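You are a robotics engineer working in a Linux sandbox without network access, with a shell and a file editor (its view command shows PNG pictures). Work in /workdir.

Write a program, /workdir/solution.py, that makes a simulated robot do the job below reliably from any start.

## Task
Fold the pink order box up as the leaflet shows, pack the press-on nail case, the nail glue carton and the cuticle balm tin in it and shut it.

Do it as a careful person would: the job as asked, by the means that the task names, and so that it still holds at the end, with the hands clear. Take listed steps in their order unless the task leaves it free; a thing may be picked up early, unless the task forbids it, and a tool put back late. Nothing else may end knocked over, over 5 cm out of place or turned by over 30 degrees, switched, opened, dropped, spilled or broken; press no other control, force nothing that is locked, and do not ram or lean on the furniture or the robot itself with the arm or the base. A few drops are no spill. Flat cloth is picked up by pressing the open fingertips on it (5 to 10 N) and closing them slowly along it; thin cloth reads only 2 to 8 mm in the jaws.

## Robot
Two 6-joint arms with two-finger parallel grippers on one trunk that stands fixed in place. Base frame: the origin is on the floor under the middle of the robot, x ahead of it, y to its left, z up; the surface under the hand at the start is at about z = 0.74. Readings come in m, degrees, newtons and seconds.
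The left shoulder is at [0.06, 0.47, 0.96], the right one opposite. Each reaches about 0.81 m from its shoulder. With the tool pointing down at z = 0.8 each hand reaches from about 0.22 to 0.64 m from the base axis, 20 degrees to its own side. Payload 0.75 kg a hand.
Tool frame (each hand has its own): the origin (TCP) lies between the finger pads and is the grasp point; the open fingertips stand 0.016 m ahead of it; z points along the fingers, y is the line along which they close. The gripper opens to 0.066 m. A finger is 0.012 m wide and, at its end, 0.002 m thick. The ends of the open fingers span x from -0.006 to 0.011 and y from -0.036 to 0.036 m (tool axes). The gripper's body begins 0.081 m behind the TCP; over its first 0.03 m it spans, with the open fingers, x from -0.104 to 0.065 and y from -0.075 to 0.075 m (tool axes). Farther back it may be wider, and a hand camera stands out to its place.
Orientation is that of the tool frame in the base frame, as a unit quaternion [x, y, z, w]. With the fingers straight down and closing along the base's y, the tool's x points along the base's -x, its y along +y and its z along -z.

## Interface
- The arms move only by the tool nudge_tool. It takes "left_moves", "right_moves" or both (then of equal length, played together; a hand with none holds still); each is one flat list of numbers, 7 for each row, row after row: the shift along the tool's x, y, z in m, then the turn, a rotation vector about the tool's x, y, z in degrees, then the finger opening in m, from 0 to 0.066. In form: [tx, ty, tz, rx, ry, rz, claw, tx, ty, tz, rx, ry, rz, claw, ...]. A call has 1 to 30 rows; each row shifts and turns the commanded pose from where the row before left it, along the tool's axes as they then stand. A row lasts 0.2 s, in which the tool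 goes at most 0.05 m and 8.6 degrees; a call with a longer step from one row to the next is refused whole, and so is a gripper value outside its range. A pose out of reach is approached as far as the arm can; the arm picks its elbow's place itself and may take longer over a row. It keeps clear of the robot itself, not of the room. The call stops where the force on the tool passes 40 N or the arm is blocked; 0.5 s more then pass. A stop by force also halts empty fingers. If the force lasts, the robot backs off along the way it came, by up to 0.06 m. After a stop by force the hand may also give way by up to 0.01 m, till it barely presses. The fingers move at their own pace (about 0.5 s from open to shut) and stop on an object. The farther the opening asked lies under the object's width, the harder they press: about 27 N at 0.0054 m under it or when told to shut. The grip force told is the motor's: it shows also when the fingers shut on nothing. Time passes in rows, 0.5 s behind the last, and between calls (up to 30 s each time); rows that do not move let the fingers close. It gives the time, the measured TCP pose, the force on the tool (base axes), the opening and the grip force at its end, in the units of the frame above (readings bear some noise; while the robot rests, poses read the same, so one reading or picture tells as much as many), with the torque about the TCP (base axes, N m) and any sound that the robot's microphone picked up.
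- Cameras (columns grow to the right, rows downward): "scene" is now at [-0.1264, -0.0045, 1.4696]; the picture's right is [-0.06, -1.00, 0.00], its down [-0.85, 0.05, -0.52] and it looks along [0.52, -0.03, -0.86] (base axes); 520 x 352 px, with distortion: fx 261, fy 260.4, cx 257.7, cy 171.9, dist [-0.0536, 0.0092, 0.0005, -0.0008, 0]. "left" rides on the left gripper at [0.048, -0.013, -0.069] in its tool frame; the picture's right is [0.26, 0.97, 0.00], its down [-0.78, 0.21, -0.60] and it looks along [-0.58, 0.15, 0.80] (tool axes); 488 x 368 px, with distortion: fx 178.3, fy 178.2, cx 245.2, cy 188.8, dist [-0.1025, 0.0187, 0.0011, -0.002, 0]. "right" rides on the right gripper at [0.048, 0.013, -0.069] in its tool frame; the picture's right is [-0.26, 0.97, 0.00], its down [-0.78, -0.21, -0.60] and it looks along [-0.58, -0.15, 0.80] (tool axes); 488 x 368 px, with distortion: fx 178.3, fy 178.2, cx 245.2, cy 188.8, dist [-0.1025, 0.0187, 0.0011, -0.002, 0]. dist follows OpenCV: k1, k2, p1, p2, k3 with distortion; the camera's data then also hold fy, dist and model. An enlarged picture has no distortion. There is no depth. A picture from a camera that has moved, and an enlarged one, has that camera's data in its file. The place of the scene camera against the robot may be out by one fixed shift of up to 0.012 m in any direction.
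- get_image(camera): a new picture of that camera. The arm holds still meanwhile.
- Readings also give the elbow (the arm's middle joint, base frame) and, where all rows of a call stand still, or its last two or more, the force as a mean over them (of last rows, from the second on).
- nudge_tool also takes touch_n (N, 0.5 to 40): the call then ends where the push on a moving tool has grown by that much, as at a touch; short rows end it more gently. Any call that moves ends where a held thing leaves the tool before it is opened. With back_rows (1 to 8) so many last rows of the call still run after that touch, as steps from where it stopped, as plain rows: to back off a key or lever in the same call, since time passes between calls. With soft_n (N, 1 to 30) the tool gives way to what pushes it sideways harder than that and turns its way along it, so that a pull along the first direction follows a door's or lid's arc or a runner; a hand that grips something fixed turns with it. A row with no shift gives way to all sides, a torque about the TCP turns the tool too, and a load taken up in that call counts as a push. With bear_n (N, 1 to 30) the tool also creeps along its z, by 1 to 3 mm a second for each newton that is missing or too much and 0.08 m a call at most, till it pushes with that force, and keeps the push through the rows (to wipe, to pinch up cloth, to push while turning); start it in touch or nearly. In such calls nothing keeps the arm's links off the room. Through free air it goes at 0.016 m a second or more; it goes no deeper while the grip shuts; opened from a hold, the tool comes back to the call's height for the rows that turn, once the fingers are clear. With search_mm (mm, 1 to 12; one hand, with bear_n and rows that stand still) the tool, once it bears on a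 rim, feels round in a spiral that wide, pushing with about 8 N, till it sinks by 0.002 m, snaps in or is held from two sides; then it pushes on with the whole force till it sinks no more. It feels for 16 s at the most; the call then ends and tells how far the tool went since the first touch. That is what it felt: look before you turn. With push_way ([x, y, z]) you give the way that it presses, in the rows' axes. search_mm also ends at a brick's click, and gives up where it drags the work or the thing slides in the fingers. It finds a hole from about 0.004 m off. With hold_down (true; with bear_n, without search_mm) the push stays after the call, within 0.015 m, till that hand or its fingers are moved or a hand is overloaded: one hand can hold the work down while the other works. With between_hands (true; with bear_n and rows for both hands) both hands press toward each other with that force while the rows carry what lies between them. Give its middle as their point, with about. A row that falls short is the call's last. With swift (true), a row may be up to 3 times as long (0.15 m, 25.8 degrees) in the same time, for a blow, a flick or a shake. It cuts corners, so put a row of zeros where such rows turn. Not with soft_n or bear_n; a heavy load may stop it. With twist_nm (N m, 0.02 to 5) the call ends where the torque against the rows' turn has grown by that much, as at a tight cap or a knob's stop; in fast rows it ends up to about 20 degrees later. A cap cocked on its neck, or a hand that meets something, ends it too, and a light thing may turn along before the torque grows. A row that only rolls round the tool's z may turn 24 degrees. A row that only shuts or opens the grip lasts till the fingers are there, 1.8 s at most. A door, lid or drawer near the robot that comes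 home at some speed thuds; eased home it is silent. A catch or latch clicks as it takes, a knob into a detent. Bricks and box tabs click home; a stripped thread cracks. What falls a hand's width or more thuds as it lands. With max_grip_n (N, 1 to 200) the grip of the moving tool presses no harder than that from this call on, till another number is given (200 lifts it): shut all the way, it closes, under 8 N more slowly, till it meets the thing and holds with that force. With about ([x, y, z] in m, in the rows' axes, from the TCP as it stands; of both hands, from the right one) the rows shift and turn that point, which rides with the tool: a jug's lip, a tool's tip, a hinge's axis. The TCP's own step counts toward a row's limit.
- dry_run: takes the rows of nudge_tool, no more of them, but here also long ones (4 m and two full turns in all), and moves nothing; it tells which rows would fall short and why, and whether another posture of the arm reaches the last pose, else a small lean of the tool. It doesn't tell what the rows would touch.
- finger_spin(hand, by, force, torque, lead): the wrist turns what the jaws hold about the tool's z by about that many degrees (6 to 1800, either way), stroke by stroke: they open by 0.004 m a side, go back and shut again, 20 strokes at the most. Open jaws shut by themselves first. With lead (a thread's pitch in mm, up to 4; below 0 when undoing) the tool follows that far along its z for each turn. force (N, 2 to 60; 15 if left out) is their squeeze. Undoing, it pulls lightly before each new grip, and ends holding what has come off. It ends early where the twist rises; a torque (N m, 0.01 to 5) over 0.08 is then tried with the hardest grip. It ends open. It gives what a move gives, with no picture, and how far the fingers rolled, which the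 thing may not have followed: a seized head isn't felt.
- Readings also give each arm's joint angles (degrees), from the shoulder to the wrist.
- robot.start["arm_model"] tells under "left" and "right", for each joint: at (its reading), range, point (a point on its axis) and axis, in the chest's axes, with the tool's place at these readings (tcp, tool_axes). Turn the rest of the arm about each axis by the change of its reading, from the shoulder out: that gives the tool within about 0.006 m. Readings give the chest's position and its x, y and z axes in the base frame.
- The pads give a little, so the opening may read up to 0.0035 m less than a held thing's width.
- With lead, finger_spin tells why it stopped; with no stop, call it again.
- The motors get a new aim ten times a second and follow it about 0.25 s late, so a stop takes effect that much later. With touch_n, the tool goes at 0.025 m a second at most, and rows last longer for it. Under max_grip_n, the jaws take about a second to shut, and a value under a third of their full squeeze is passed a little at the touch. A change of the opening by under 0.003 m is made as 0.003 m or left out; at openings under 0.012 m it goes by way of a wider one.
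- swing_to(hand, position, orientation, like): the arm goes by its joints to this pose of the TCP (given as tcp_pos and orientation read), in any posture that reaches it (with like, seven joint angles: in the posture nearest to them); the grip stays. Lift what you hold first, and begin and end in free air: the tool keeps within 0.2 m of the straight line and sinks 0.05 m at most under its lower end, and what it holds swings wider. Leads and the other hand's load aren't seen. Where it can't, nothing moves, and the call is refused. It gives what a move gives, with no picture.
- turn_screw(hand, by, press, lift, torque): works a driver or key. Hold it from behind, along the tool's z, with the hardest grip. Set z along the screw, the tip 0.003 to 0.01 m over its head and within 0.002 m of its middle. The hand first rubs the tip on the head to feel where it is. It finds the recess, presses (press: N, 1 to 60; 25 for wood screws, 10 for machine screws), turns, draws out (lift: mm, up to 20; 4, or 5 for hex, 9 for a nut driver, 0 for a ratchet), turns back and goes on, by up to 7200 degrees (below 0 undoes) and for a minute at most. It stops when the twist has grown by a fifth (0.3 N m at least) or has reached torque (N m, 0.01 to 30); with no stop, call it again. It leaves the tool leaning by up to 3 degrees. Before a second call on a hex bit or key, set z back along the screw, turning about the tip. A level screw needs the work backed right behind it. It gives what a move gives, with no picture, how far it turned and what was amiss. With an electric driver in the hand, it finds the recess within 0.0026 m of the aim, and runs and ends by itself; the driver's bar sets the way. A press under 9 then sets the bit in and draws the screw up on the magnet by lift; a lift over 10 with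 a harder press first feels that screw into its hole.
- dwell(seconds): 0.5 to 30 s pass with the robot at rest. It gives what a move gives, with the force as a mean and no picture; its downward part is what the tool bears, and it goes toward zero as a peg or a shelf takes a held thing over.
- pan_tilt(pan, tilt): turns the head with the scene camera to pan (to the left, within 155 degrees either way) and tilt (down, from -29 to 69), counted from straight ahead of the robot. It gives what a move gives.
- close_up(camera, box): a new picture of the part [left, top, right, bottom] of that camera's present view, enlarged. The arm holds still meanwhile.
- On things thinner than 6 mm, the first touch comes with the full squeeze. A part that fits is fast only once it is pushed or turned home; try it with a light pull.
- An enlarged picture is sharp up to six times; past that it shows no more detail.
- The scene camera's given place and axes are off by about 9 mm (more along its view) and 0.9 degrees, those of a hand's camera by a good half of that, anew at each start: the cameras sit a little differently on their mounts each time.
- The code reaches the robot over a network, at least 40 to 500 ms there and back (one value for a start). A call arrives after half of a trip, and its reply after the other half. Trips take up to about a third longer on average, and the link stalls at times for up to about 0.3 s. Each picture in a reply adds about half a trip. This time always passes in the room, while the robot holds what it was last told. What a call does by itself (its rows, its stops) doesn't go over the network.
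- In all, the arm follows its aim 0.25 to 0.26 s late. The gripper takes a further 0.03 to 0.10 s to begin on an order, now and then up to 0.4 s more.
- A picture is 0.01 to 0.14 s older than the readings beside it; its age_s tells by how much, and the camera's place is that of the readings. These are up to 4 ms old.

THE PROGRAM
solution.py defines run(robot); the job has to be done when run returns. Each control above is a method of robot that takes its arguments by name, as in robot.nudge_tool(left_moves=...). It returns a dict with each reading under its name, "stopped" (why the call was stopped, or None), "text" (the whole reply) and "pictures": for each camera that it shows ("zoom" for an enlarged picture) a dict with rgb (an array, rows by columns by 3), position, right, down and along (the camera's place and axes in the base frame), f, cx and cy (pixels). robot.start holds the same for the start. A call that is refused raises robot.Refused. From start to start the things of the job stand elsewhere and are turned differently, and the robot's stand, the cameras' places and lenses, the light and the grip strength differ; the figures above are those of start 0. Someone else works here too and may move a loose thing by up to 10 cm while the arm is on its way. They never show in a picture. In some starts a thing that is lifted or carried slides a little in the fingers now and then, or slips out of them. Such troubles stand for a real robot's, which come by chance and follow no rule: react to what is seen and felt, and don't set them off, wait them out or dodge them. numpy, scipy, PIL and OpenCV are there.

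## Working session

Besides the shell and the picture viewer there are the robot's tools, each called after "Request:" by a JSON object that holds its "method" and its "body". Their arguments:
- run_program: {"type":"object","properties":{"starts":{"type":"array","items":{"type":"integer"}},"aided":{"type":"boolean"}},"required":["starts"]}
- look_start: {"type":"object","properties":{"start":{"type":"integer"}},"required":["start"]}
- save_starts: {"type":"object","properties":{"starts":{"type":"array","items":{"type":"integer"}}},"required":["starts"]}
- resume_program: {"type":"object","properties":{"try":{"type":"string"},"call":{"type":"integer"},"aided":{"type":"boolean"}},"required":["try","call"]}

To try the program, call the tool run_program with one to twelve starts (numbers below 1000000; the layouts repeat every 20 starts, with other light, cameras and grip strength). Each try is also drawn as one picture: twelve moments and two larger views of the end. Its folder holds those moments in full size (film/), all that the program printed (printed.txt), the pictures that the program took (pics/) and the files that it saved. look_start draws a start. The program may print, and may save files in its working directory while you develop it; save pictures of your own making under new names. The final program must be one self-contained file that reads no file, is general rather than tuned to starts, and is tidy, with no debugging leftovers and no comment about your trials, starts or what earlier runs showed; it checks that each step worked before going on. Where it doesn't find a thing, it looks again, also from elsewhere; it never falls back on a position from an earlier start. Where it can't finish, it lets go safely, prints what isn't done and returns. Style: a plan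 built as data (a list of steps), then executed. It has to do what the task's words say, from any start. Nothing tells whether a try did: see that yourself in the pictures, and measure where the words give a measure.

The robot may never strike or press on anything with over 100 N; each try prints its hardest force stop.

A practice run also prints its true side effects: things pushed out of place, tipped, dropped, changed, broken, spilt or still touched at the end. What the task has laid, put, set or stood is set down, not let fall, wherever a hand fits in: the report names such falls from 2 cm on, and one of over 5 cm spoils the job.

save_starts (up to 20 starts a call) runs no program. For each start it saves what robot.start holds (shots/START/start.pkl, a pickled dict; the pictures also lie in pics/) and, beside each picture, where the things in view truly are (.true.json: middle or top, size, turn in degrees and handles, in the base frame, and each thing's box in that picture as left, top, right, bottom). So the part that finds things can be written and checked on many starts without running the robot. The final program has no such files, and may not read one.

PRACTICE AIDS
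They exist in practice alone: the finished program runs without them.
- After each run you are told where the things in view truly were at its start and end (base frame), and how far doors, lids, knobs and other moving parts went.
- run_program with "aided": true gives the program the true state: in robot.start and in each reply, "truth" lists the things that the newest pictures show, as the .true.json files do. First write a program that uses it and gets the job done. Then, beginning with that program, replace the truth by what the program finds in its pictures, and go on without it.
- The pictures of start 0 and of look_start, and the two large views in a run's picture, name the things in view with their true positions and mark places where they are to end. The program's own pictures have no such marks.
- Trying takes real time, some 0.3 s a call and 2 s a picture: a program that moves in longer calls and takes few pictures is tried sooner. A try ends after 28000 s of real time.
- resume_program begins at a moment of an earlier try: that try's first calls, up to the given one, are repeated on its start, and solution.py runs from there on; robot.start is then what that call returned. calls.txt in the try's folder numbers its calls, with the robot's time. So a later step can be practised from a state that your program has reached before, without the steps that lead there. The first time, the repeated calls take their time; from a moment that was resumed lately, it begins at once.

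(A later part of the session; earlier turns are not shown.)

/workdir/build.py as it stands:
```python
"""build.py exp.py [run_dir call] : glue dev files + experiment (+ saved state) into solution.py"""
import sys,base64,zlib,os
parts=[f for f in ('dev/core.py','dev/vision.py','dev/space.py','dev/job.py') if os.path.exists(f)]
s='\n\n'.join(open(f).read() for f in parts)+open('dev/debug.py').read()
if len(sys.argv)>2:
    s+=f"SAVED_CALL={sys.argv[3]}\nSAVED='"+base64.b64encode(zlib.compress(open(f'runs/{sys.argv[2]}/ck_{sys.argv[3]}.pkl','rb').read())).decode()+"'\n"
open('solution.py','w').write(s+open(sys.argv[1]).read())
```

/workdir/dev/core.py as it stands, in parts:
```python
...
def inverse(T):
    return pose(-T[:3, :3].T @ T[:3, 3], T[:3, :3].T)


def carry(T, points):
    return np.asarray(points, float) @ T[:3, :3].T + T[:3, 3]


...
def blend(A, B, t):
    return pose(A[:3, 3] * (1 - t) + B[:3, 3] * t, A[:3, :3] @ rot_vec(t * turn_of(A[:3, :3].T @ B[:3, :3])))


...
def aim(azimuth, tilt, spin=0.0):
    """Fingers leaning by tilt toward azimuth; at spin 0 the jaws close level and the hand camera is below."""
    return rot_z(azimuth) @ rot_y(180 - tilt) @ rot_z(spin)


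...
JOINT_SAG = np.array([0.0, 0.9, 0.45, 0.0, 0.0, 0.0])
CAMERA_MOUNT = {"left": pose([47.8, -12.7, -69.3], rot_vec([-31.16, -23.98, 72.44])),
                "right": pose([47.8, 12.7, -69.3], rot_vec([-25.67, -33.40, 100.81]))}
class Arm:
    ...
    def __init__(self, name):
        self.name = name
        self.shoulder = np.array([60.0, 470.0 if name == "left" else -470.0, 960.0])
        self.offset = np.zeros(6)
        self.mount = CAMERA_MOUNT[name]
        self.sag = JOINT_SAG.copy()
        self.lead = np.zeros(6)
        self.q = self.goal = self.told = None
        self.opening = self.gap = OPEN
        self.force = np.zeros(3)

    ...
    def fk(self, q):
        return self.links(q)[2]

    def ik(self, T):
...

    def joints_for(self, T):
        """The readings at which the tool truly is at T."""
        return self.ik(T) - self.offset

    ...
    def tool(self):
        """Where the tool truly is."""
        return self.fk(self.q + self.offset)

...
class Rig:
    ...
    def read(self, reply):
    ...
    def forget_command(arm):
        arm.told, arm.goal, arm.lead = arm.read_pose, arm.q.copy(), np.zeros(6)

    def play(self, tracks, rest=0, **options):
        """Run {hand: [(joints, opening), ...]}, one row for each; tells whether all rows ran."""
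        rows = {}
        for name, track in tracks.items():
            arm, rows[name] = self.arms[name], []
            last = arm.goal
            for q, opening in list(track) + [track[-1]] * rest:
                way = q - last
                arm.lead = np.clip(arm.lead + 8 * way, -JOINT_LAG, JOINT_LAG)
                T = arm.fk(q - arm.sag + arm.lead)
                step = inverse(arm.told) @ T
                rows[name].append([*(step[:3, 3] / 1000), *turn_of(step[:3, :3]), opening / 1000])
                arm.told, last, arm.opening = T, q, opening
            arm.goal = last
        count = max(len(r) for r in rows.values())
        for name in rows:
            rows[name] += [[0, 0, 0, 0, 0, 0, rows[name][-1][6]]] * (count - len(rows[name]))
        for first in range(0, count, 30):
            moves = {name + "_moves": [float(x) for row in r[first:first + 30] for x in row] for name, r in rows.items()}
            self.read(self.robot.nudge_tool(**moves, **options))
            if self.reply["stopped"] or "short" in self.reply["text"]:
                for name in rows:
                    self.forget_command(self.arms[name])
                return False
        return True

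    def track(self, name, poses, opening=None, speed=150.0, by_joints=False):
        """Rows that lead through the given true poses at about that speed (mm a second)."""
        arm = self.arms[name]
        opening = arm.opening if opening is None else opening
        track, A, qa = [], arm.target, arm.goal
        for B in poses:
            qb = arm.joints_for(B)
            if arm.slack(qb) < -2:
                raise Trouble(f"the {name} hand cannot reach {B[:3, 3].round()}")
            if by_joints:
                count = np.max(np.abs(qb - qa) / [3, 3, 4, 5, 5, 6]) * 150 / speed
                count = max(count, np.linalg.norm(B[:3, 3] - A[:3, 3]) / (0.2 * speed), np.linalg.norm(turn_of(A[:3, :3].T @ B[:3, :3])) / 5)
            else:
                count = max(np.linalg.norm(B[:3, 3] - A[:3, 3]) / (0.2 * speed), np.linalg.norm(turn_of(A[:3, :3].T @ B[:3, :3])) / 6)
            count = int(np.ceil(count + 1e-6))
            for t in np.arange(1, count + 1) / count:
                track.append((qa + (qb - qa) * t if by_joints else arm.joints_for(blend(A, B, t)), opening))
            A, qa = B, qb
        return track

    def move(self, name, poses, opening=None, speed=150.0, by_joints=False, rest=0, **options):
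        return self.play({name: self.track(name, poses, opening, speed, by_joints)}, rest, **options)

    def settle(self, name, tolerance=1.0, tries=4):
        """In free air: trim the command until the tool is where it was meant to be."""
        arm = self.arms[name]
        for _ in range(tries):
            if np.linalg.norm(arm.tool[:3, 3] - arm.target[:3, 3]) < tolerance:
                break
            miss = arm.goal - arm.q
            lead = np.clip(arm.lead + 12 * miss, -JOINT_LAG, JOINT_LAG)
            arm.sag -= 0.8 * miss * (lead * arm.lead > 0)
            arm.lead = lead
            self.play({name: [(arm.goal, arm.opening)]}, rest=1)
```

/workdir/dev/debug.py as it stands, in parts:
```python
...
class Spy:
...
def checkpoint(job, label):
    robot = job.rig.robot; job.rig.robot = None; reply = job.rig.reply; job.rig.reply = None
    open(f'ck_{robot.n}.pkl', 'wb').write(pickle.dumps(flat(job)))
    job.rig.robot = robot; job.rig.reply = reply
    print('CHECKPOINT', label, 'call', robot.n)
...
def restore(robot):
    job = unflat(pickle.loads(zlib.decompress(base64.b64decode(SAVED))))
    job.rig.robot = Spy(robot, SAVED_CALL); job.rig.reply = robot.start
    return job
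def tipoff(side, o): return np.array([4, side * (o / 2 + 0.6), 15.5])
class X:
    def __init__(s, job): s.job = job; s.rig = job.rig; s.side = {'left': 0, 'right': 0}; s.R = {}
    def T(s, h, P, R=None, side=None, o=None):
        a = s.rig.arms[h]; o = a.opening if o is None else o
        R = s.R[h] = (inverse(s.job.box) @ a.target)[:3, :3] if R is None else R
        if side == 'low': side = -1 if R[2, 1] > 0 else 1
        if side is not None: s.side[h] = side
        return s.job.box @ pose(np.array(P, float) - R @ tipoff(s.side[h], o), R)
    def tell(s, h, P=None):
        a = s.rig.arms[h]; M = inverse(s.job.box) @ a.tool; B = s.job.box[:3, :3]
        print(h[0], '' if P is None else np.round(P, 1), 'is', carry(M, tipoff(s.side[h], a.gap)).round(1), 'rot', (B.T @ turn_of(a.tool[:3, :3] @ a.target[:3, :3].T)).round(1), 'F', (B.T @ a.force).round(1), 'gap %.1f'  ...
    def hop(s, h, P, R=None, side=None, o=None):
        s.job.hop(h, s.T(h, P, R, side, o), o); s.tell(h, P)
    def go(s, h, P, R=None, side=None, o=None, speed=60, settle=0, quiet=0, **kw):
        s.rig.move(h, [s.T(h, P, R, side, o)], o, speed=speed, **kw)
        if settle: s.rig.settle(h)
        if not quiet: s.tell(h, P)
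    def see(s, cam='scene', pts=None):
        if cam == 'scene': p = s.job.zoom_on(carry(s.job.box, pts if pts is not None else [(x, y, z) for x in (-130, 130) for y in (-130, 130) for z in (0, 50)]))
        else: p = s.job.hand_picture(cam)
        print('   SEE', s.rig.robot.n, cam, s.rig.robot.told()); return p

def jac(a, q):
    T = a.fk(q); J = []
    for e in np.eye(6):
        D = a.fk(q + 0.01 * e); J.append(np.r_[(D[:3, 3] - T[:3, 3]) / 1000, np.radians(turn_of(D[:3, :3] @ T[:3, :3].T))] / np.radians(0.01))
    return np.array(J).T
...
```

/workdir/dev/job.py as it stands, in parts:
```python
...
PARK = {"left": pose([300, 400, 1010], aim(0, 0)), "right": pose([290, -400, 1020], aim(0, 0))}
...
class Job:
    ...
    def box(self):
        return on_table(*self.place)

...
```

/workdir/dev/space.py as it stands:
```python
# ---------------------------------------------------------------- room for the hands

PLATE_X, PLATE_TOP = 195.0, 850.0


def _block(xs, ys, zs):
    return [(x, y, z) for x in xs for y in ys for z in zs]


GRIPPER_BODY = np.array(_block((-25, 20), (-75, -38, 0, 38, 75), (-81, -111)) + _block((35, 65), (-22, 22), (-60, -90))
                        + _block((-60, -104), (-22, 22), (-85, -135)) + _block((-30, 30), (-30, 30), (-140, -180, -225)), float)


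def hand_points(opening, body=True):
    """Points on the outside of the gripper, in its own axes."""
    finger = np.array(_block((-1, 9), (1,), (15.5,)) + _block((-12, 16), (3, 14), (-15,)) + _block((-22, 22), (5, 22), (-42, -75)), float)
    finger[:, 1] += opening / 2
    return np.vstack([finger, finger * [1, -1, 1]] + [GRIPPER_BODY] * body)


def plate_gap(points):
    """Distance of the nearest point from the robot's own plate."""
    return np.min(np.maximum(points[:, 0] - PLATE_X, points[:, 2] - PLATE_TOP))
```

Request:
{"method": "resume_program", "body": {"try": "012_start5", "call": 64, "aided": true}}

```text
start 5: the program ran to its end; ended at 146 s after 8 calls; force stops 0; side effects: order box is still touched; picture: runs/020_start5/film.png
truly, at the start (base frame, m): pink order box middle [0.327, -0.139, 0.741], turned -146.0 degrees; press-on nail case middle [0.509, -0.004, 0.756], turned -132.0 degrees; pink order box inside top [0.328, -0.14, 0.743], turned -146.0 degrees; nail glue carton middle [0.45, 0.05, 0.756], turned -132.0 degrees; cuticle balm tin middle [0.394, 0.1, 0.756], turned -132.0 degrees; pink order box left front ear middle [0.362, -0.003, 0.741], turned to -0.0 degrees (shut 90.0, open 0.0); order board middle [0.45, 0.05, 0.744], turned -132.0 degrees; pink order box back wall middle [0.378, -0.214, 0.741], turned to -0.0 degrees (shut 90.0, open 0.0); pink order box right side middle [0.24, -0.198, 0.741], turned to -0.0 degrees (shut 90.0, open 0.0); pink order box front wall middle [0.276, -0.064, 0.741], turned to -0.0 degrees (shut 90.0, open 0.0); pink order box inner wall middle [0.246, -0.02, 0.741], turned to 0.0 degrees (shut 90.0, open 0.0); pink order box left side middle [0.414, -0.08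, 0.741], turned to -0.0 degrees (shut 90.0, open 0.0); pink order box wall top middle [0.261, -0.042, 0.741], turned to -0.0 degrees (shut 90.0, open 0.0); pink order box right back ear middle [0.29, -0.272, 0.741], turned to 0.0 degrees (shut 90.0, open 0.0); pink order box right front ear middle [0.188, -0.121, 0.741], turned to -0.0 degrees (shut 90.0, open 0.0); pink order box left back ear middle [0.464, -0.154, 0.741], turned to 0.0 degrees (shut 90.0, open 0.0)
truly, at the end (base frame, m): pink order box middle [0.335, -0.132, 0.741], turned -146.0 degrees; press-on nail case middle [0.509, -0.004, 0.756], turned -132.0 degrees; pink order box inside top [0.335, -0.133, 0.743], turned -146.0 degrees; nail glue carton middle [0.45, 0.05, 0.756], turned -132.0 degrees; cuticle balm tin middle [0.394, 0.1, 0.756], turned -132.0 degrees; pink order box left side middle [0.421, -0.073, 0.742], turned to 1.3 degrees (shut 90.0, open 0.0); pink order box left back ear middle [0.472, -0.147, 0.742], turned to 0.0 degrees (shut 90.0, open 0.0); pink order box left front ear middle [0.369, 0.004, 0.742], turned to 0.0 degrees (shut 90.0, open 0.0); pink order box back wall middle [0.385, -0.206, 0.742], turned to 0.0 degrees (shut 90.0, open 0.0); pink order box front wall middle [0.284, -0.057, 0.742], turned to 0.0 degrees (shut 90.0, open 0.0); order board middle [0.45, 0.05, 0.744], turned -132.0 degrees; pink order box wall top middle [0.268, -0.035, 0.742], turned to -0.0 degrees (shut 90.0, open 0.0); pink order box inner wall middle [0.253, -0.013, 0.742], turned to -0.0 degrees (shut 90.0, open 0.0); pink order box left lid wing middle [0.513, -0.226, 0.742], turned to 0.0 degrees (shut 90.0, open 0.0); pink order box lid middle [0.433, -0.277, 0.742], turned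 to -0.0 degrees (shut 90.0, open 0.0); pink order box right side middle [0.248, -0.191, 0.742], turned to 0.0 degrees (shut 90.0, open 0.0)
truly, parts that move: pink order box left front ear turns from 90 (shut) to 0 (open) degrees: -0 at the start, -0 to -0 on the way, 0 at the end; pink order box back wall turns from 90 (shut) to 0 (open) degrees: -0 at the start, -0 to -0 on the way, 0 at the end; pink order box right side turns from 90 (shut) to 0 (open) degrees: -0 at the start, -0 to -0 on the way, 0 at the end; pink order box front wall turns from 90 (shut) to 0 (open) degrees: -0 at the start, -0 to -0 on the way, 0 at the end; pink order box inner wall turns from 90 (shut) to 0 (open) degrees: 0 at the start, 0 to 0 on the way, -0 at the end; pink order box left side turns from 90 (shut) to 0 (open) degrees: -0 at the start, -0 to 1.9 on the way, 1.3 at the end; pink order box wall top turns from 90 (shut) to 0 (open) degrees: -0 at the start, -0 to -0 on the way, -0 at the end; pink order box right back ear turns from 90 (shut) to 0 (open) degrees: 0 at the start, 0 to 0 on the way, 0 at the end
r  is [-74.4  -2.    3.5] rot [-0.4  0.6  0.4] F [16.   4.4 23.6] gap 59.6
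      B [-135.1   -2.4    0.6] 4.9
CHECKPOINT pressed call 66
r  is [-74.6  -2.1   3.4] rot [-0.5  0.5  0.4] F [ 0.8  0.9 25.9] gap 59.6
      B [-135.4   -2.5    0.8] 5.3
   SEE 68 right box [0.331, -0.135, 0.741] -146.0 tilt 0
r  is [-74.6  -2.1   3.5] rot [-0.4  0.7  0.5] F [-1.6  0.2 18.1] gap 59.3
      B [-135.1   -2.6    3.3] 4.5
   SEE 70 right box [0.331, -0.135, 0.741] -146.0 tilt 0; left side 1.9
r  is [-79.2  -2.8   3.4] rot [-0.4  1.1  0.4] F [ 9.   2.4 14.8] gap 48.8
      B [-129.1   -3.1    6.1] 1.9
   SEE 72 right box [0.334, -0.132, 0.741] -146.0 tilt 0; left side 1.3
```

```bash
cd /workdir
cat > e.py <<'EOF'
def run(robot):
    job=restore(robot); x=X(job); rig=job.rig; log=[]
    for h,P,R in (('right',[0,170,0],aim(0,0,90)),('right',[-30,0,0],aim(180,20,90)),('left',[0,-35,0],aim(80,30,0))):
        a=rig.arms[h]; a.sag=JOINT_SAG.copy()
        x.hop(h,np.add(P,[0,0,30]),R,0,4); rig.settle(h)
        x.go(h,np.add(P,[0,0,5]),settle=1); q0=a.goal.copy(); 
        J=jac(a,q0); C=J[:3]@np.diag(1/np.array([65,265,227,60,60,30.]))@J[:3].T
        for F in [(0,0,-8),(0,0,-16),(0,0,-24),(6,0,-24),(-6,0,-24),(0,0,-24),(0,6,-24),(0,-6,-24),(0,0,-24),(0,0,-16),(0,0,-8)]:
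            dq=np.degrees(J[:3].T@np.array(F,float)/np.array([65,265,227,60,60,30.]))
            rig.play({h:[(q0+dq,4)]},rest=5)
            log.append((h,a.ik(a.told),a.q.copy(),a.force,a.moment,a.sag.copy(),F)); print(F,end=' '); print(a.force,a.moment,(a.tool[:3,3]-a.fk(q0+a.offset)[:3,3]).round(1))
        x.go(h,np.add(P,[0,0,40]))
        if h=='right' and P[1]==0: job.hop(h,PARK[h],66)
    pickle.dump(log,open('log.pkl','wb'))
EOF
python3 build.py e.py 007_start5 50
```

```text
(no output)
```

Request:
{"method": "resume_program", "body": {"try": "007_start5", "call": 50}}

```text
start 5: the program crashed; ended at 214 s after 49 calls; force stops 0; side effects: order box is still touched; picture: runs/021_start5/film.png
truly, at the start (base frame, m): pink order box middle [0.327, -0.139, 0.741], turned -146.0 degrees; press-on nail case middle [0.509, -0.004, 0.756], turned -132.0 degrees; pink order box inside top [0.328, -0.14, 0.743], turned -146.0 degrees; nail glue carton middle [0.45, 0.05, 0.756], turned -132.0 degrees; cuticle balm tin middle [0.394, 0.1, 0.756], turned -132.0 degrees; pink order box left front ear middle [0.362, -0.003, 0.741], turned to -0.0 degrees (shut 90.0, open 0.0); order board middle [0.45, 0.05, 0.744], turned -132.0 degrees; pink order box back wall middle [0.378, -0.214, 0.741], turned to -0.0 degrees (shut 90.0, open 0.0); pink order box right side middle [0.24, -0.198, 0.741], turned to -0.0 degrees (shut 90.0, open 0.0); pink order box front wall middle [0.276, -0.064, 0.741], turned to -0.0 degrees (shut 90.0, open 0.0); pink order box inner wall middle [0.246, -0.02, 0.741], turned to 0.0 degrees (shut 90.0, open 0.0); pink order box left side middle [0.414, -0.08, 0.741], turned to -0.0 degrees (shut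 90.0, open 0.0); pink order box wall top middle [0.261, -0.042, 0.741], turned to -0.0 degrees (shut 90.0, open 0.0); pink order box right back ear middle [0.29, -0.272, 0.741], turned to 0.0 degrees (shut 90.0, open 0.0); pink order box right front ear middle [0.188, -0.121, 0.741], turned to -0.0 degrees (shut 90.0, open 0.0); pink order box left back ear middle [0.464, -0.154, 0.741], turned to 0.0 degrees (shut 90.0, open 0.0)
truly, at the end (base frame, m): pink order box middle [0.323, -0.141, 0.741], turned -145.0 degrees; press-on nail case middle [0.509, -0.004, 0.756], turned -132.0 degrees; pink order box inside top [0.324, -0.143, 0.743], turned -145.0 degrees; nail glue carton middle [0.45, 0.05, 0.756], turned -132.0 degrees; cuticle balm tin middle [0.394, 0.1, 0.756], turned -132.0 degrees; pink order box front wall middle [0.272, -0.067, 0.742], turned to 0.0 degrees (shut 90.0, open 0.0); pink order box wall top middle [0.257, -0.045, 0.742], turned to -0.0 degrees (shut 90.0, open 0.0); pink order box inner wall middle [0.242, -0.023, 0.742], turned to -0.0 degrees (shut 90.0, open 0.0); pink order box left side middle [0.41, -0.081, 0.742], turned to 0.0 degrees (shut 90.0, open 0.0); pink order box left front ear middle [0.357, -0.005, 0.742], turned to 0.0 degrees (shut 90.0, open 0.0); pink order box right side middle [0.237, -0.201, 0.742], turned to 0.0 degrees (shut 90.0, open 0.0); pink order box back wall middle [0.375, -0.215, 0.741], turned to -0.0 degrees (shut 90.0, open 0.0); pink order box left back ear middle [0.461, -0.155, 0.742], turned to 0.0 degrees (shut 90.0, open 0.0); pink order box right back ear middle [0.288, -0.275, 0.742], turned to 0.1 degrees (shut 90.0, open 0.0); order board middle [0.45, 0.05, 0.744], turned -132.0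 degrees; pink order box lid middle [0.423, -0.285, 0.742], turned to 0.0 degrees (shut 90.0, open 0.0)
truly, parts that move: pink order box left front ear turns from 90 (shut) to 0 (open) degrees: -0 at the start, -0 to -0 on the way, 0 at the end; pink order box back wall turns from 90 (shut) to 0 (open) degrees: -0 at the start, -0 to -0 on the way, -0 at the end; pink order box right side turns from 90 (shut) to 0 (open) degrees: -0 at the start, -0 to -0 on the way, 0 at the end; pink order box front wall turns from 90 (shut) to 0 (open) degrees: -0 at the start, -0 to -0 on the way, 0 at the end; pink order box inner wall turns from 90 (shut) to 0 (open) degrees: 0 at the start, 0 to 0 on the way, -0 at the end; pink order box left side turns from 90 (shut) to 0 (open) degrees: -0 at the start, -0 to -0 on the way, 0 at the end; pink order box wall top turns from 90 (shut) to 0 (open) degrees: -0 at the start, -0 to -0 on the way, -0 at the end; pink order box right back ear turns from 90 (shut) to 0 (open) degrees: 0 at the start, 0 to 0.1 on the way, 0.1 at the end
.13  0.08] [-2.8 -1.6 -1.6]
(0, 0, -16) [1.2 0.5 7.3] [-0.02  0.09 -0.08] [-2.8 -1.5 -1.5]
(0, 0, -8) [ 0.9  0.1 -0.2] [-0.11  0.21  0.03] [-1.7 -1.  -1.2]
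r [  0 170  40] is [  1.6 170.1  38.6] rot [ 0.3 -0.1  0.1] F [ 0.7  0.2 -5.3] gap 4.6
r [-30   0  30] is [-30.1   0.4  30.4] rot [0.1 0.1 0.1] F [-1.  -0.6  2.6] gap 4.6
r [-30   0   5] is [-30.7  -0.8   5.1] rot [-0.2  0.3 -0.2] F [5.8 2.2 4.4] gap 4.6
(0, 0, -8) [ 2.8  4.3 11.8] [ 0.17 -0.02  0.01] [-0.8  0.5 -0.5]
(0, 0, -16) [ 3.5  5.2 19. ] [-0.06 -0.04  0.01] [-1.1  0.3 -0.7]
(0, 0, -24) [ 6.8 10.6 23.9] [-0.01  0.   -0.12] [-1.5  0.  -1.1]
(6, 0, -24) [-5.4  2.1 13.5] [ 0.31 -0.07  0.08] [-0.6 -0.9 -0.4]
(-6, 0, -24) [ 8.3  4.5 30.3] [ 0.31 -0.05  0.01] [-1.8 -0.9 -1.1]
(0, 0, -24) [ 3.1  5.4 16.2] [-0.05  0.1  -0.15] [-1.  -1.2 -0.6]
(0, 6, -24) [ 0.8 -4.8 15.9] [-0.11 -0.08  0.05] [-0.7 -0.9 -0.4]
(0, -6, -24) [ 0.8 10.7 29. ] [ 0.37  0.07 -0.04] [-2.2 -2.5 -1.1]
(0, 0, -24) [ 0.6  1.1 19.3] [ 0.15  0.08 -0.07] [-1.1 -2.  -0.6]
(0, 0, -16) [ 1.2  2.5 11.4] [-0.19  0.16 -0.16] [-0.8 -1.9 -0.4]
(0, 0, -8) [-1.5 -2.1  2.2] [ 0.21 -0.09  0.1 ] [-0.6 -1.8 -0.1]
r [-30   0  40] is [-28.4   0.3  36.8] rot [-0.1 -0.4  0.1] F [ 1.   0.6 -5.3] gap 4.6
l [  0 -35  30] is [  2.2 -36.5  27.7] rot [-0.1  0.1 -0.2] F [-2.3 -9.3  2.5] gap 4.6
l [  0 -35   5] is [  0.8 -34.7   5.5] rot [ 0.  -0.1 -0.1] F [0.2 0.2 1.5] gap 4.6
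(0, 0, -8) [ 2.9 -8.  12.5] [0.17 0.01 0.02] [-0.1 -0.   0.4]
(0, 0, -16) [  4.5 -13.2  20.1] [ 0.04 -0.02 -0.04] [-0.3  0.5  0.3]
(0, 0, -24) [  4.4 -11.   26.4] [-0.32 -0.16 -0.02] [-0.6  0.7  0.3]
(6, 0, -24) [-4.2 -7.3 22.4] [-0.1   0.22  0.06] [-0.4  1.1  0.4]
Traceback (most recent call last):
  File "solution.py", line 728, in run
    rig.play({h:[(q0+dq,4)]},rest=5)
    ~~~~~~~~^^^^^^^^^^^^^^^^^^^^^^^^
  File "solution.py", line 180, in play
    self.read(self.robot.nudge_tool(**moves, **options))
              ~~~~~~~~~~~~~~~~~~~~~^^^^^^^^^^^^^^^^^^^^
  File "solution.py", line 655, in call
    r = f(**kw); self.n += 1
Refused: row 1 steps farther than a row can; nothing moved
```

```bash
cd /workdir && python3 - <<'EOF'
s=open('dev/core.py').read()
s=s.replace('''CAMERA_MOUNT = {''','''JOINT_SPRING = np.array([65.0, 265.0, 227.0, 60.0, 60.0, 30.0])  # N m a radian
CAMERA_MOUNT = {''')
s=s.replace('''        self.lead = np.zeros(6)
        self.q =''','''        self.lead = np.zeros(6)
        self.push = np.zeros(3)
        self.q =''')
s=s.replace('''    def joints_for(self, T):''','''    def wind_up(self, q, push):
        """How far beyond q the joints have to be told to go for the fingertips to press with that force."""
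        if not np.any(push):
            return np.zeros(6)
        tips = [carry(self.fk(q + e), [4, 0, 15]) for e in np.vstack([np.zeros(6), 0.01 * np.eye(6)])]
        return np.degrees((np.array(tips[1:]) - tips[0]) / 1000 / np.radians(0.01) @ push / JOINT_SPRING)

    def joints_for(self, T):''')
s=s.replace('''arm.told, arm.goal, arm.lead = arm.read_pose, arm.q.copy(), np.zeros(6)''','''arm.told, arm.goal, arm.lead, arm.push = arm.read_pose, arm.q.copy(), np.zeros(6), np.zeros(3)''')
s=s.replace('''"""Run {hand: [(joints, opening), ...]}''','''"""Run {hand: [(joints, opening, push), ...]}''')
s=s.replace('''for q, opening in list(track) + [track[-1]] * rest:''','''for q, opening, push in list(track) + [track[-1]] * rest:''')
s=s.replace('''T = arm.fk(q - arm.sag + arm.lead)''','''T = arm.fk(q - arm.sag + arm.lead + arm.wind_up(q, push))''')
s=s.replace('''arm.told, last, arm.opening = T, q, opening''','''arm.told, last, arm.opening, arm.push = T, q, opening, push''')
s=s.replace('''def track(self, name, poses, opening=None, speed=150.0, by_joints=False):''','''def track(self, name, poses, opening=None, speed=150.0, by_joints=False, push=None):''')
s=s.replace('''        track, A, qa = [], arm.target, arm.goal
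''','''        push = arm.push if push is None else np.asarray(push, float)
        track, A, qa = [], arm.target, arm.goal
''')
s=s.replace('''            count = int(np.ceil(count + 1e-6))
''','''            count = int(np.ceil(max(count, np.linalg.norm(push - arm.push) / 3 / len(poses)) + 1e-6))
''')
s=s.replace('''                track.append((qa + (qb - qa) * t if by_joints else arm.joints_for(blend(A, B, t)), opening))
            A, qa = B, qb
        return track''','''                track.append(qa + (qb - qa) * t if by_joints else arm.joints_for(blend(A, B, t)))
            A, qa = B, qb
        return [(q, opening, arm.push + (push - arm.push) * (k + 1) / len(track)) for k, q in enumerate(track)]''')
s=s.replace('''by_joints=False, rest=0, **options):
        return self.play({name: self.track(name, poses, opening, speed, by_joints)}, rest, **options)''','''by_joints=False, push=None, rest=0, **options):
        return self.play({name: self.track(name, poses, opening, speed, by_joints, push)}, rest, **options)

    def grip(self, name, opening, rest=4, **options):
        arm = self.arms[name]
        self.play({name: [(arm.goal, opening, arm.push)]}, rest, **options)
        return arm.gap''')
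s=s.replace('''self.play({name: [(arm.goal, arm.opening)]}, rest=1)''','''self.play({name: [(arm.goal, arm.opening, arm.push)]}, rest=1)''')
open('dev/core.py','w').write(s)
s=open('dev/debug.py').read()
s=s.replace('''    job.rig.robot = Spy(robot, SAVED_CALL); job.rig.reply = robot.start''','''    job.rig.robot = Spy(robot, SAVED_CALL); job.rig.reply = robot.start
    for a in job.rig.arms.values():
        if not hasattr(a, 'push'): a.push = np.zeros(3)
        if a.sag[2] < 0: a.sag = JOINT_SAG.copy()''')
s=s.replace('''speed=60, settle=0, quiet=0, **kw):
        s.rig.move(''','''speed=60, settle=0, quiet=0, F=None, **kw):
        if F is not None: kw['push'] = s.job.box[:3, :3] @ np.array(F, float)
        s.rig.move(''')
open('dev/debug.py','w').write(s)
EOF
cat > e.py <<'EOF'
def run(robot):
    job=restore(robot); x=X(job); a=job.rig.arms['right']; h='right'
    s=90
    side=x.side[h]=-1 if aim(180,20,s)[2,1]>0 else 1
    def tb(): x.tell(h); print('      B',carry(inverse(job.box)@a.tool,tipoff(-side,a.gap)).round(1),job.rig.reply['right_grasp_force'])
    g=job.rig.grip(h,48,rest=6,max_grip_n=4); tb()
    def go(t,F,f): job.rig.move(h,[x.T(h,[-67-(66-g)/2,0,3],aim(180,t,s),side,g)],speed=30,rest=1,max_grip_n=f,push=job.box[:3,:3]@F); tb(); x.see(h)
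    go(-2.5,[0,0,-16],4); go(-2.5,[4,0,-18],8)
    checkpoint(job,'pressed')
    for t in (0,4,8,11,14,17,22,29):
        go(t,[4,0,-18],9)
        if a.gap<51: return
    x.see()
    checkpoint(job,'rolled')
    go(t,[0,0,-4],9)
    job.rig.grip(h,66); x.see(h)
    x.go(h,[-66,0,40],F=[0,0,0]); x.see(h); job.rig.robot.dwell(seconds=10); x.see(h)
EOF
python3 build.py e.py 012_start5 64
```

```text
(no output)
```

Request:
{"method": "resume_program", "body": {"try": "012_start5", "call": 64, "aided": true}}

```text
start 5: the program ran to its end; ended at 158 s after 21 calls; force stops 0; side effects: order box is still touched; order box left side is still touched; picture: runs/022_start5/film.png
truly, at the start (base frame, m): pink order box middle [0.327, -0.139, 0.741], turned -146.0 degrees; press-on nail case middle [0.509, -0.004, 0.756], turned -132.0 degrees; pink order box inside top [0.328, -0.14, 0.743], turned -146.0 degrees; nail glue carton middle [0.45, 0.05, 0.756], turned -132.0 degrees; cuticle balm tin middle [0.394, 0.1, 0.756], turned -132.0 degrees; pink order box left front ear middle [0.362, -0.003, 0.741], turned to -0.0 degrees (shut 90.0, open 0.0); order board middle [0.45, 0.05, 0.744], turned -132.0 degrees; pink order box back wall middle [0.378, -0.214, 0.741], turned to -0.0 degrees (shut 90.0, open 0.0); pink order box right side middle [0.24, -0.198, 0.741], turned to -0.0 degrees (shut 90.0, open 0.0); pink order box front wall middle [0.276, -0.064, 0.741], turned to -0.0 degrees (shut 90.0, open 0.0); pink order box inner wall middle [0.246, -0.02, 0.741], turned to 0.0 degrees (shut 90.0, open 0.0); pink order box left side middle [0.414, -0.08, 0.741], turned to -0.0 degrees (shut 90.0, open 0.0); pink order box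 wall top middle [0.261, -0.042, 0.741], turned to -0.0 degrees (shut 90.0, open 0.0); pink order box right back ear middle [0.29, -0.272, 0.741], turned to 0.0 degrees (shut 90.0, open 0.0); pink order box right front ear middle [0.188, -0.121, 0.741], turned to -0.0 degrees (shut 90.0, open 0.0); pink order box left back ear middle [0.464, -0.154, 0.741], turned to 0.0 degrees (shut 90.0, open 0.0)
truly, at the end (base frame, m): pink order box middle [0.32, -0.144, 0.741], turned -146.0 degrees; press-on nail case middle [0.509, -0.004, 0.756], turned -132.0 degrees; pink order box inside top [0.321, -0.146, 0.743], turned -146.0 degrees; nail glue carton middle [0.45, 0.05, 0.756], turned -132.0 degrees; cuticle balm tin middle [0.394, 0.1, 0.756], turned -132.0 degrees; pink order box left side middle [0.404, -0.088, 0.755], turned to 33.7 degrees (shut 90.0, open 0.0); pink order box left back ear middle [0.454, -0.163, 0.755], turned to 0.0 degrees (shut 90.0, open 0.0); pink order box left front ear middle [0.353, -0.011, 0.755], turned to 0.0 degrees (shut 90.0, open 0.0); pink order box back wall middle [0.37, -0.219, 0.741], turned to 0.0 degrees (shut 90.0, open 0.0); pink order box front wall middle [0.27, -0.069, 0.742], turned to 0.1 degrees (shut 90.0, open 0.0); pink order box wall top middle [0.255, -0.047, 0.742], turned to -0.0 degrees (shut 90.0, open 0.0); order board middle [0.45, 0.05, 0.744], turned -132.0 degrees; pink order box inner wall middle [0.24, -0.025, 0.742], turned to -0.0 degrees (shut 90.0, open 0.0); pink order box left lid wing middle [0.497, -0.24, 0.742], turned to 0.0 degrees (shut 90.0, open 0.0); pink order box right side middle [0.232, -0.203, 0.742], turned to 0.0 degrees (shut 90.0, open 0.0); pink order box lid middle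 [0.417, -0.29, 0.742], turned to -0.0 degrees (shut 90.0, open 0.0)
truly, parts that move: pink order box left front ear turns from 90 (shut) to 0 (open) degrees: -0 at the start, -0 to -0 on the way, 0 at the end; pink order box back wall turns from 90 (shut) to 0 (open) degrees: -0 at the start, -0 to -0 on the way, 0 at the end; pink order box right side turns from 90 (shut) to 0 (open) degrees: -0 at the start, -0 to -0 on the way, 0 at the end; pink order box front wall turns from 90 (shut) to 0 (open) degrees: -0 at the start, -0 to 0.1 on the way, 0.1 at the end; pink order box inner wall turns from 90 (shut) to 0 (open) degrees: 0 at the start, 0 to 0 on the way, -0 at the end; pink order box left side turns from 90 (shut) to 0 (open) degrees: -0 at the start, -0 to 33.7 on the way, 33.7 at the end; pink order box wall top turns from 90 (shut) to 0 (open) degrees: -0 at the start, -0 to -0 on the way, -0 at the end; pink order box right back ear turns from 90 (shut) to 0 (open) degrees: 0 at the start, 0 to 0 on the way, 0 at the end
r  is [-71.1  -1.6   3.8] rot [-0.4 -0.1  0.1] F [0.4 0.6 8.2] gap 59.6
      B [-131.9   -1.7    1.1] 5.0
r  is [-71.3  -1.4   3.7] rot [-0.4 -0.1  0.1] F [-13.3  -2.8  10.1] gap 59.3
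      B [-131.8   -1.6    1. ] 5.3
   SEE 67 right box [0.329, -0.137, 0.741] -146.0 tilt 0
r  is [-70.4  -1.2   3.6] rot [-0.3 -0.5 -0. ] F [-7.4 -0.4 11.5] gap 56.6
      B [-128.2   -1.2    0.6] 5.1
   SEE 69 right box [0.325, -0.14, 0.741] -146.0 tilt 0
CHECKPOINT pressed call 69
r  is [-68.   -0.5   3.5] rot [-0.  -1.5 -0.2] F [-13.5  -2.   16.7] gap 53.6
      B [-122.7   -0.3    2.1] 7.0
   SEE 71 right box [0.322, -0.143, 0.741] -146.0 tilt 0; left side 1.9
r  is [-67.6  -0.5   3.5] rot [-0.1 -1.3 -0.2] F [-13.1  -2.1  15.4] gap 53.4
      B [-122.1   -0.3    6. ] 8.4
   SEE 73 right box [0.322, -0.143, 0.741] -146.0 tilt 0; left side 6.7
r  is [-67.5  -0.4   3.6] rot [ 0.  -1.2 -0.3] F [-13.5  -2.7  15.6] gap 53.1
      B [-121.4   -0.1   10. ] 7.9
   SEE 75 right box [0.321, -0.143, 0.741] -146.0 tilt 0; left side 11.4
r  is [-67.1  -0.3   3.5] rot [ 0.1 -1.7 -0.4] F [-12.8  -2.   15.8] gap 52.9
      B [-120.4    0.1   12.3] 7.4
   SEE 77 right box [0.321, -0.143, 0.741] -146.0 tilt 0; left side 14.4
r  is [-66.4  -0.2   3.7] rot [ 0.4 -1.7 -0.4] F [-12.2  -2.3  16.3] gap 52.4
      B [-118.7    0.1   15.2] 8.2
   SEE 79 right box [0.32, -0.144, 0.741] -146.0 tilt 0; left side 17.5
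r  is [-66.   -0.    3.6] rot [ 0.1 -2.1 -0.5] F [-10.9  -3.   16.6] gap 52.4
      B [-117.8    0.4   17.4] 7.3
   SEE 81 right box [0.32, -0.144, 0.741] -146.0 tilt 0; left side 20.7
r  is [-65.9   0.1   3.7] rot [ 0.4 -1.3 -0.6] F [-11.4  -2.7  16.1] gap 52.0
      B [-115.6    0.5   22.5] 8.0
   SEE 83 right box [0.32, -0.144, 0.741] -146.0 tilt 0; left side 27.2
r  is [-67.4   0.4   3.9] rot [ 0.9 -1.4 -0.5] F [-8.9 -3.2 15.6] gap 49.5
      B [-112.3    0.4   27.4] 5.9
   SEE 85 right box [0.32, -0.144, 0.741] -146.0 tilt 0; left side 33.7
```

```bash
cd /workdir; ls; wc -l dev/*.py build.py e.py
```

```text
an1.py
an2.py
an3.py
an4.py
an5.py
an6.py
build.py
dev
e.py
geo.py
mont.py
pics
pnp.pkl
rect.py
runs
shots
solution.py
start0
top.py
tops.py
util.py
v
  235 dev/core.py
   76 dev/debug.py
  115 dev/job.py
   17 dev/kin0.py
   27 dev/lib0.py
   54 dev/lib1.py
   23 dev/space.py
   53 dev/vis0.py
  280 dev/vision.py
    7 build.py
   17 e.py
  904 total
```

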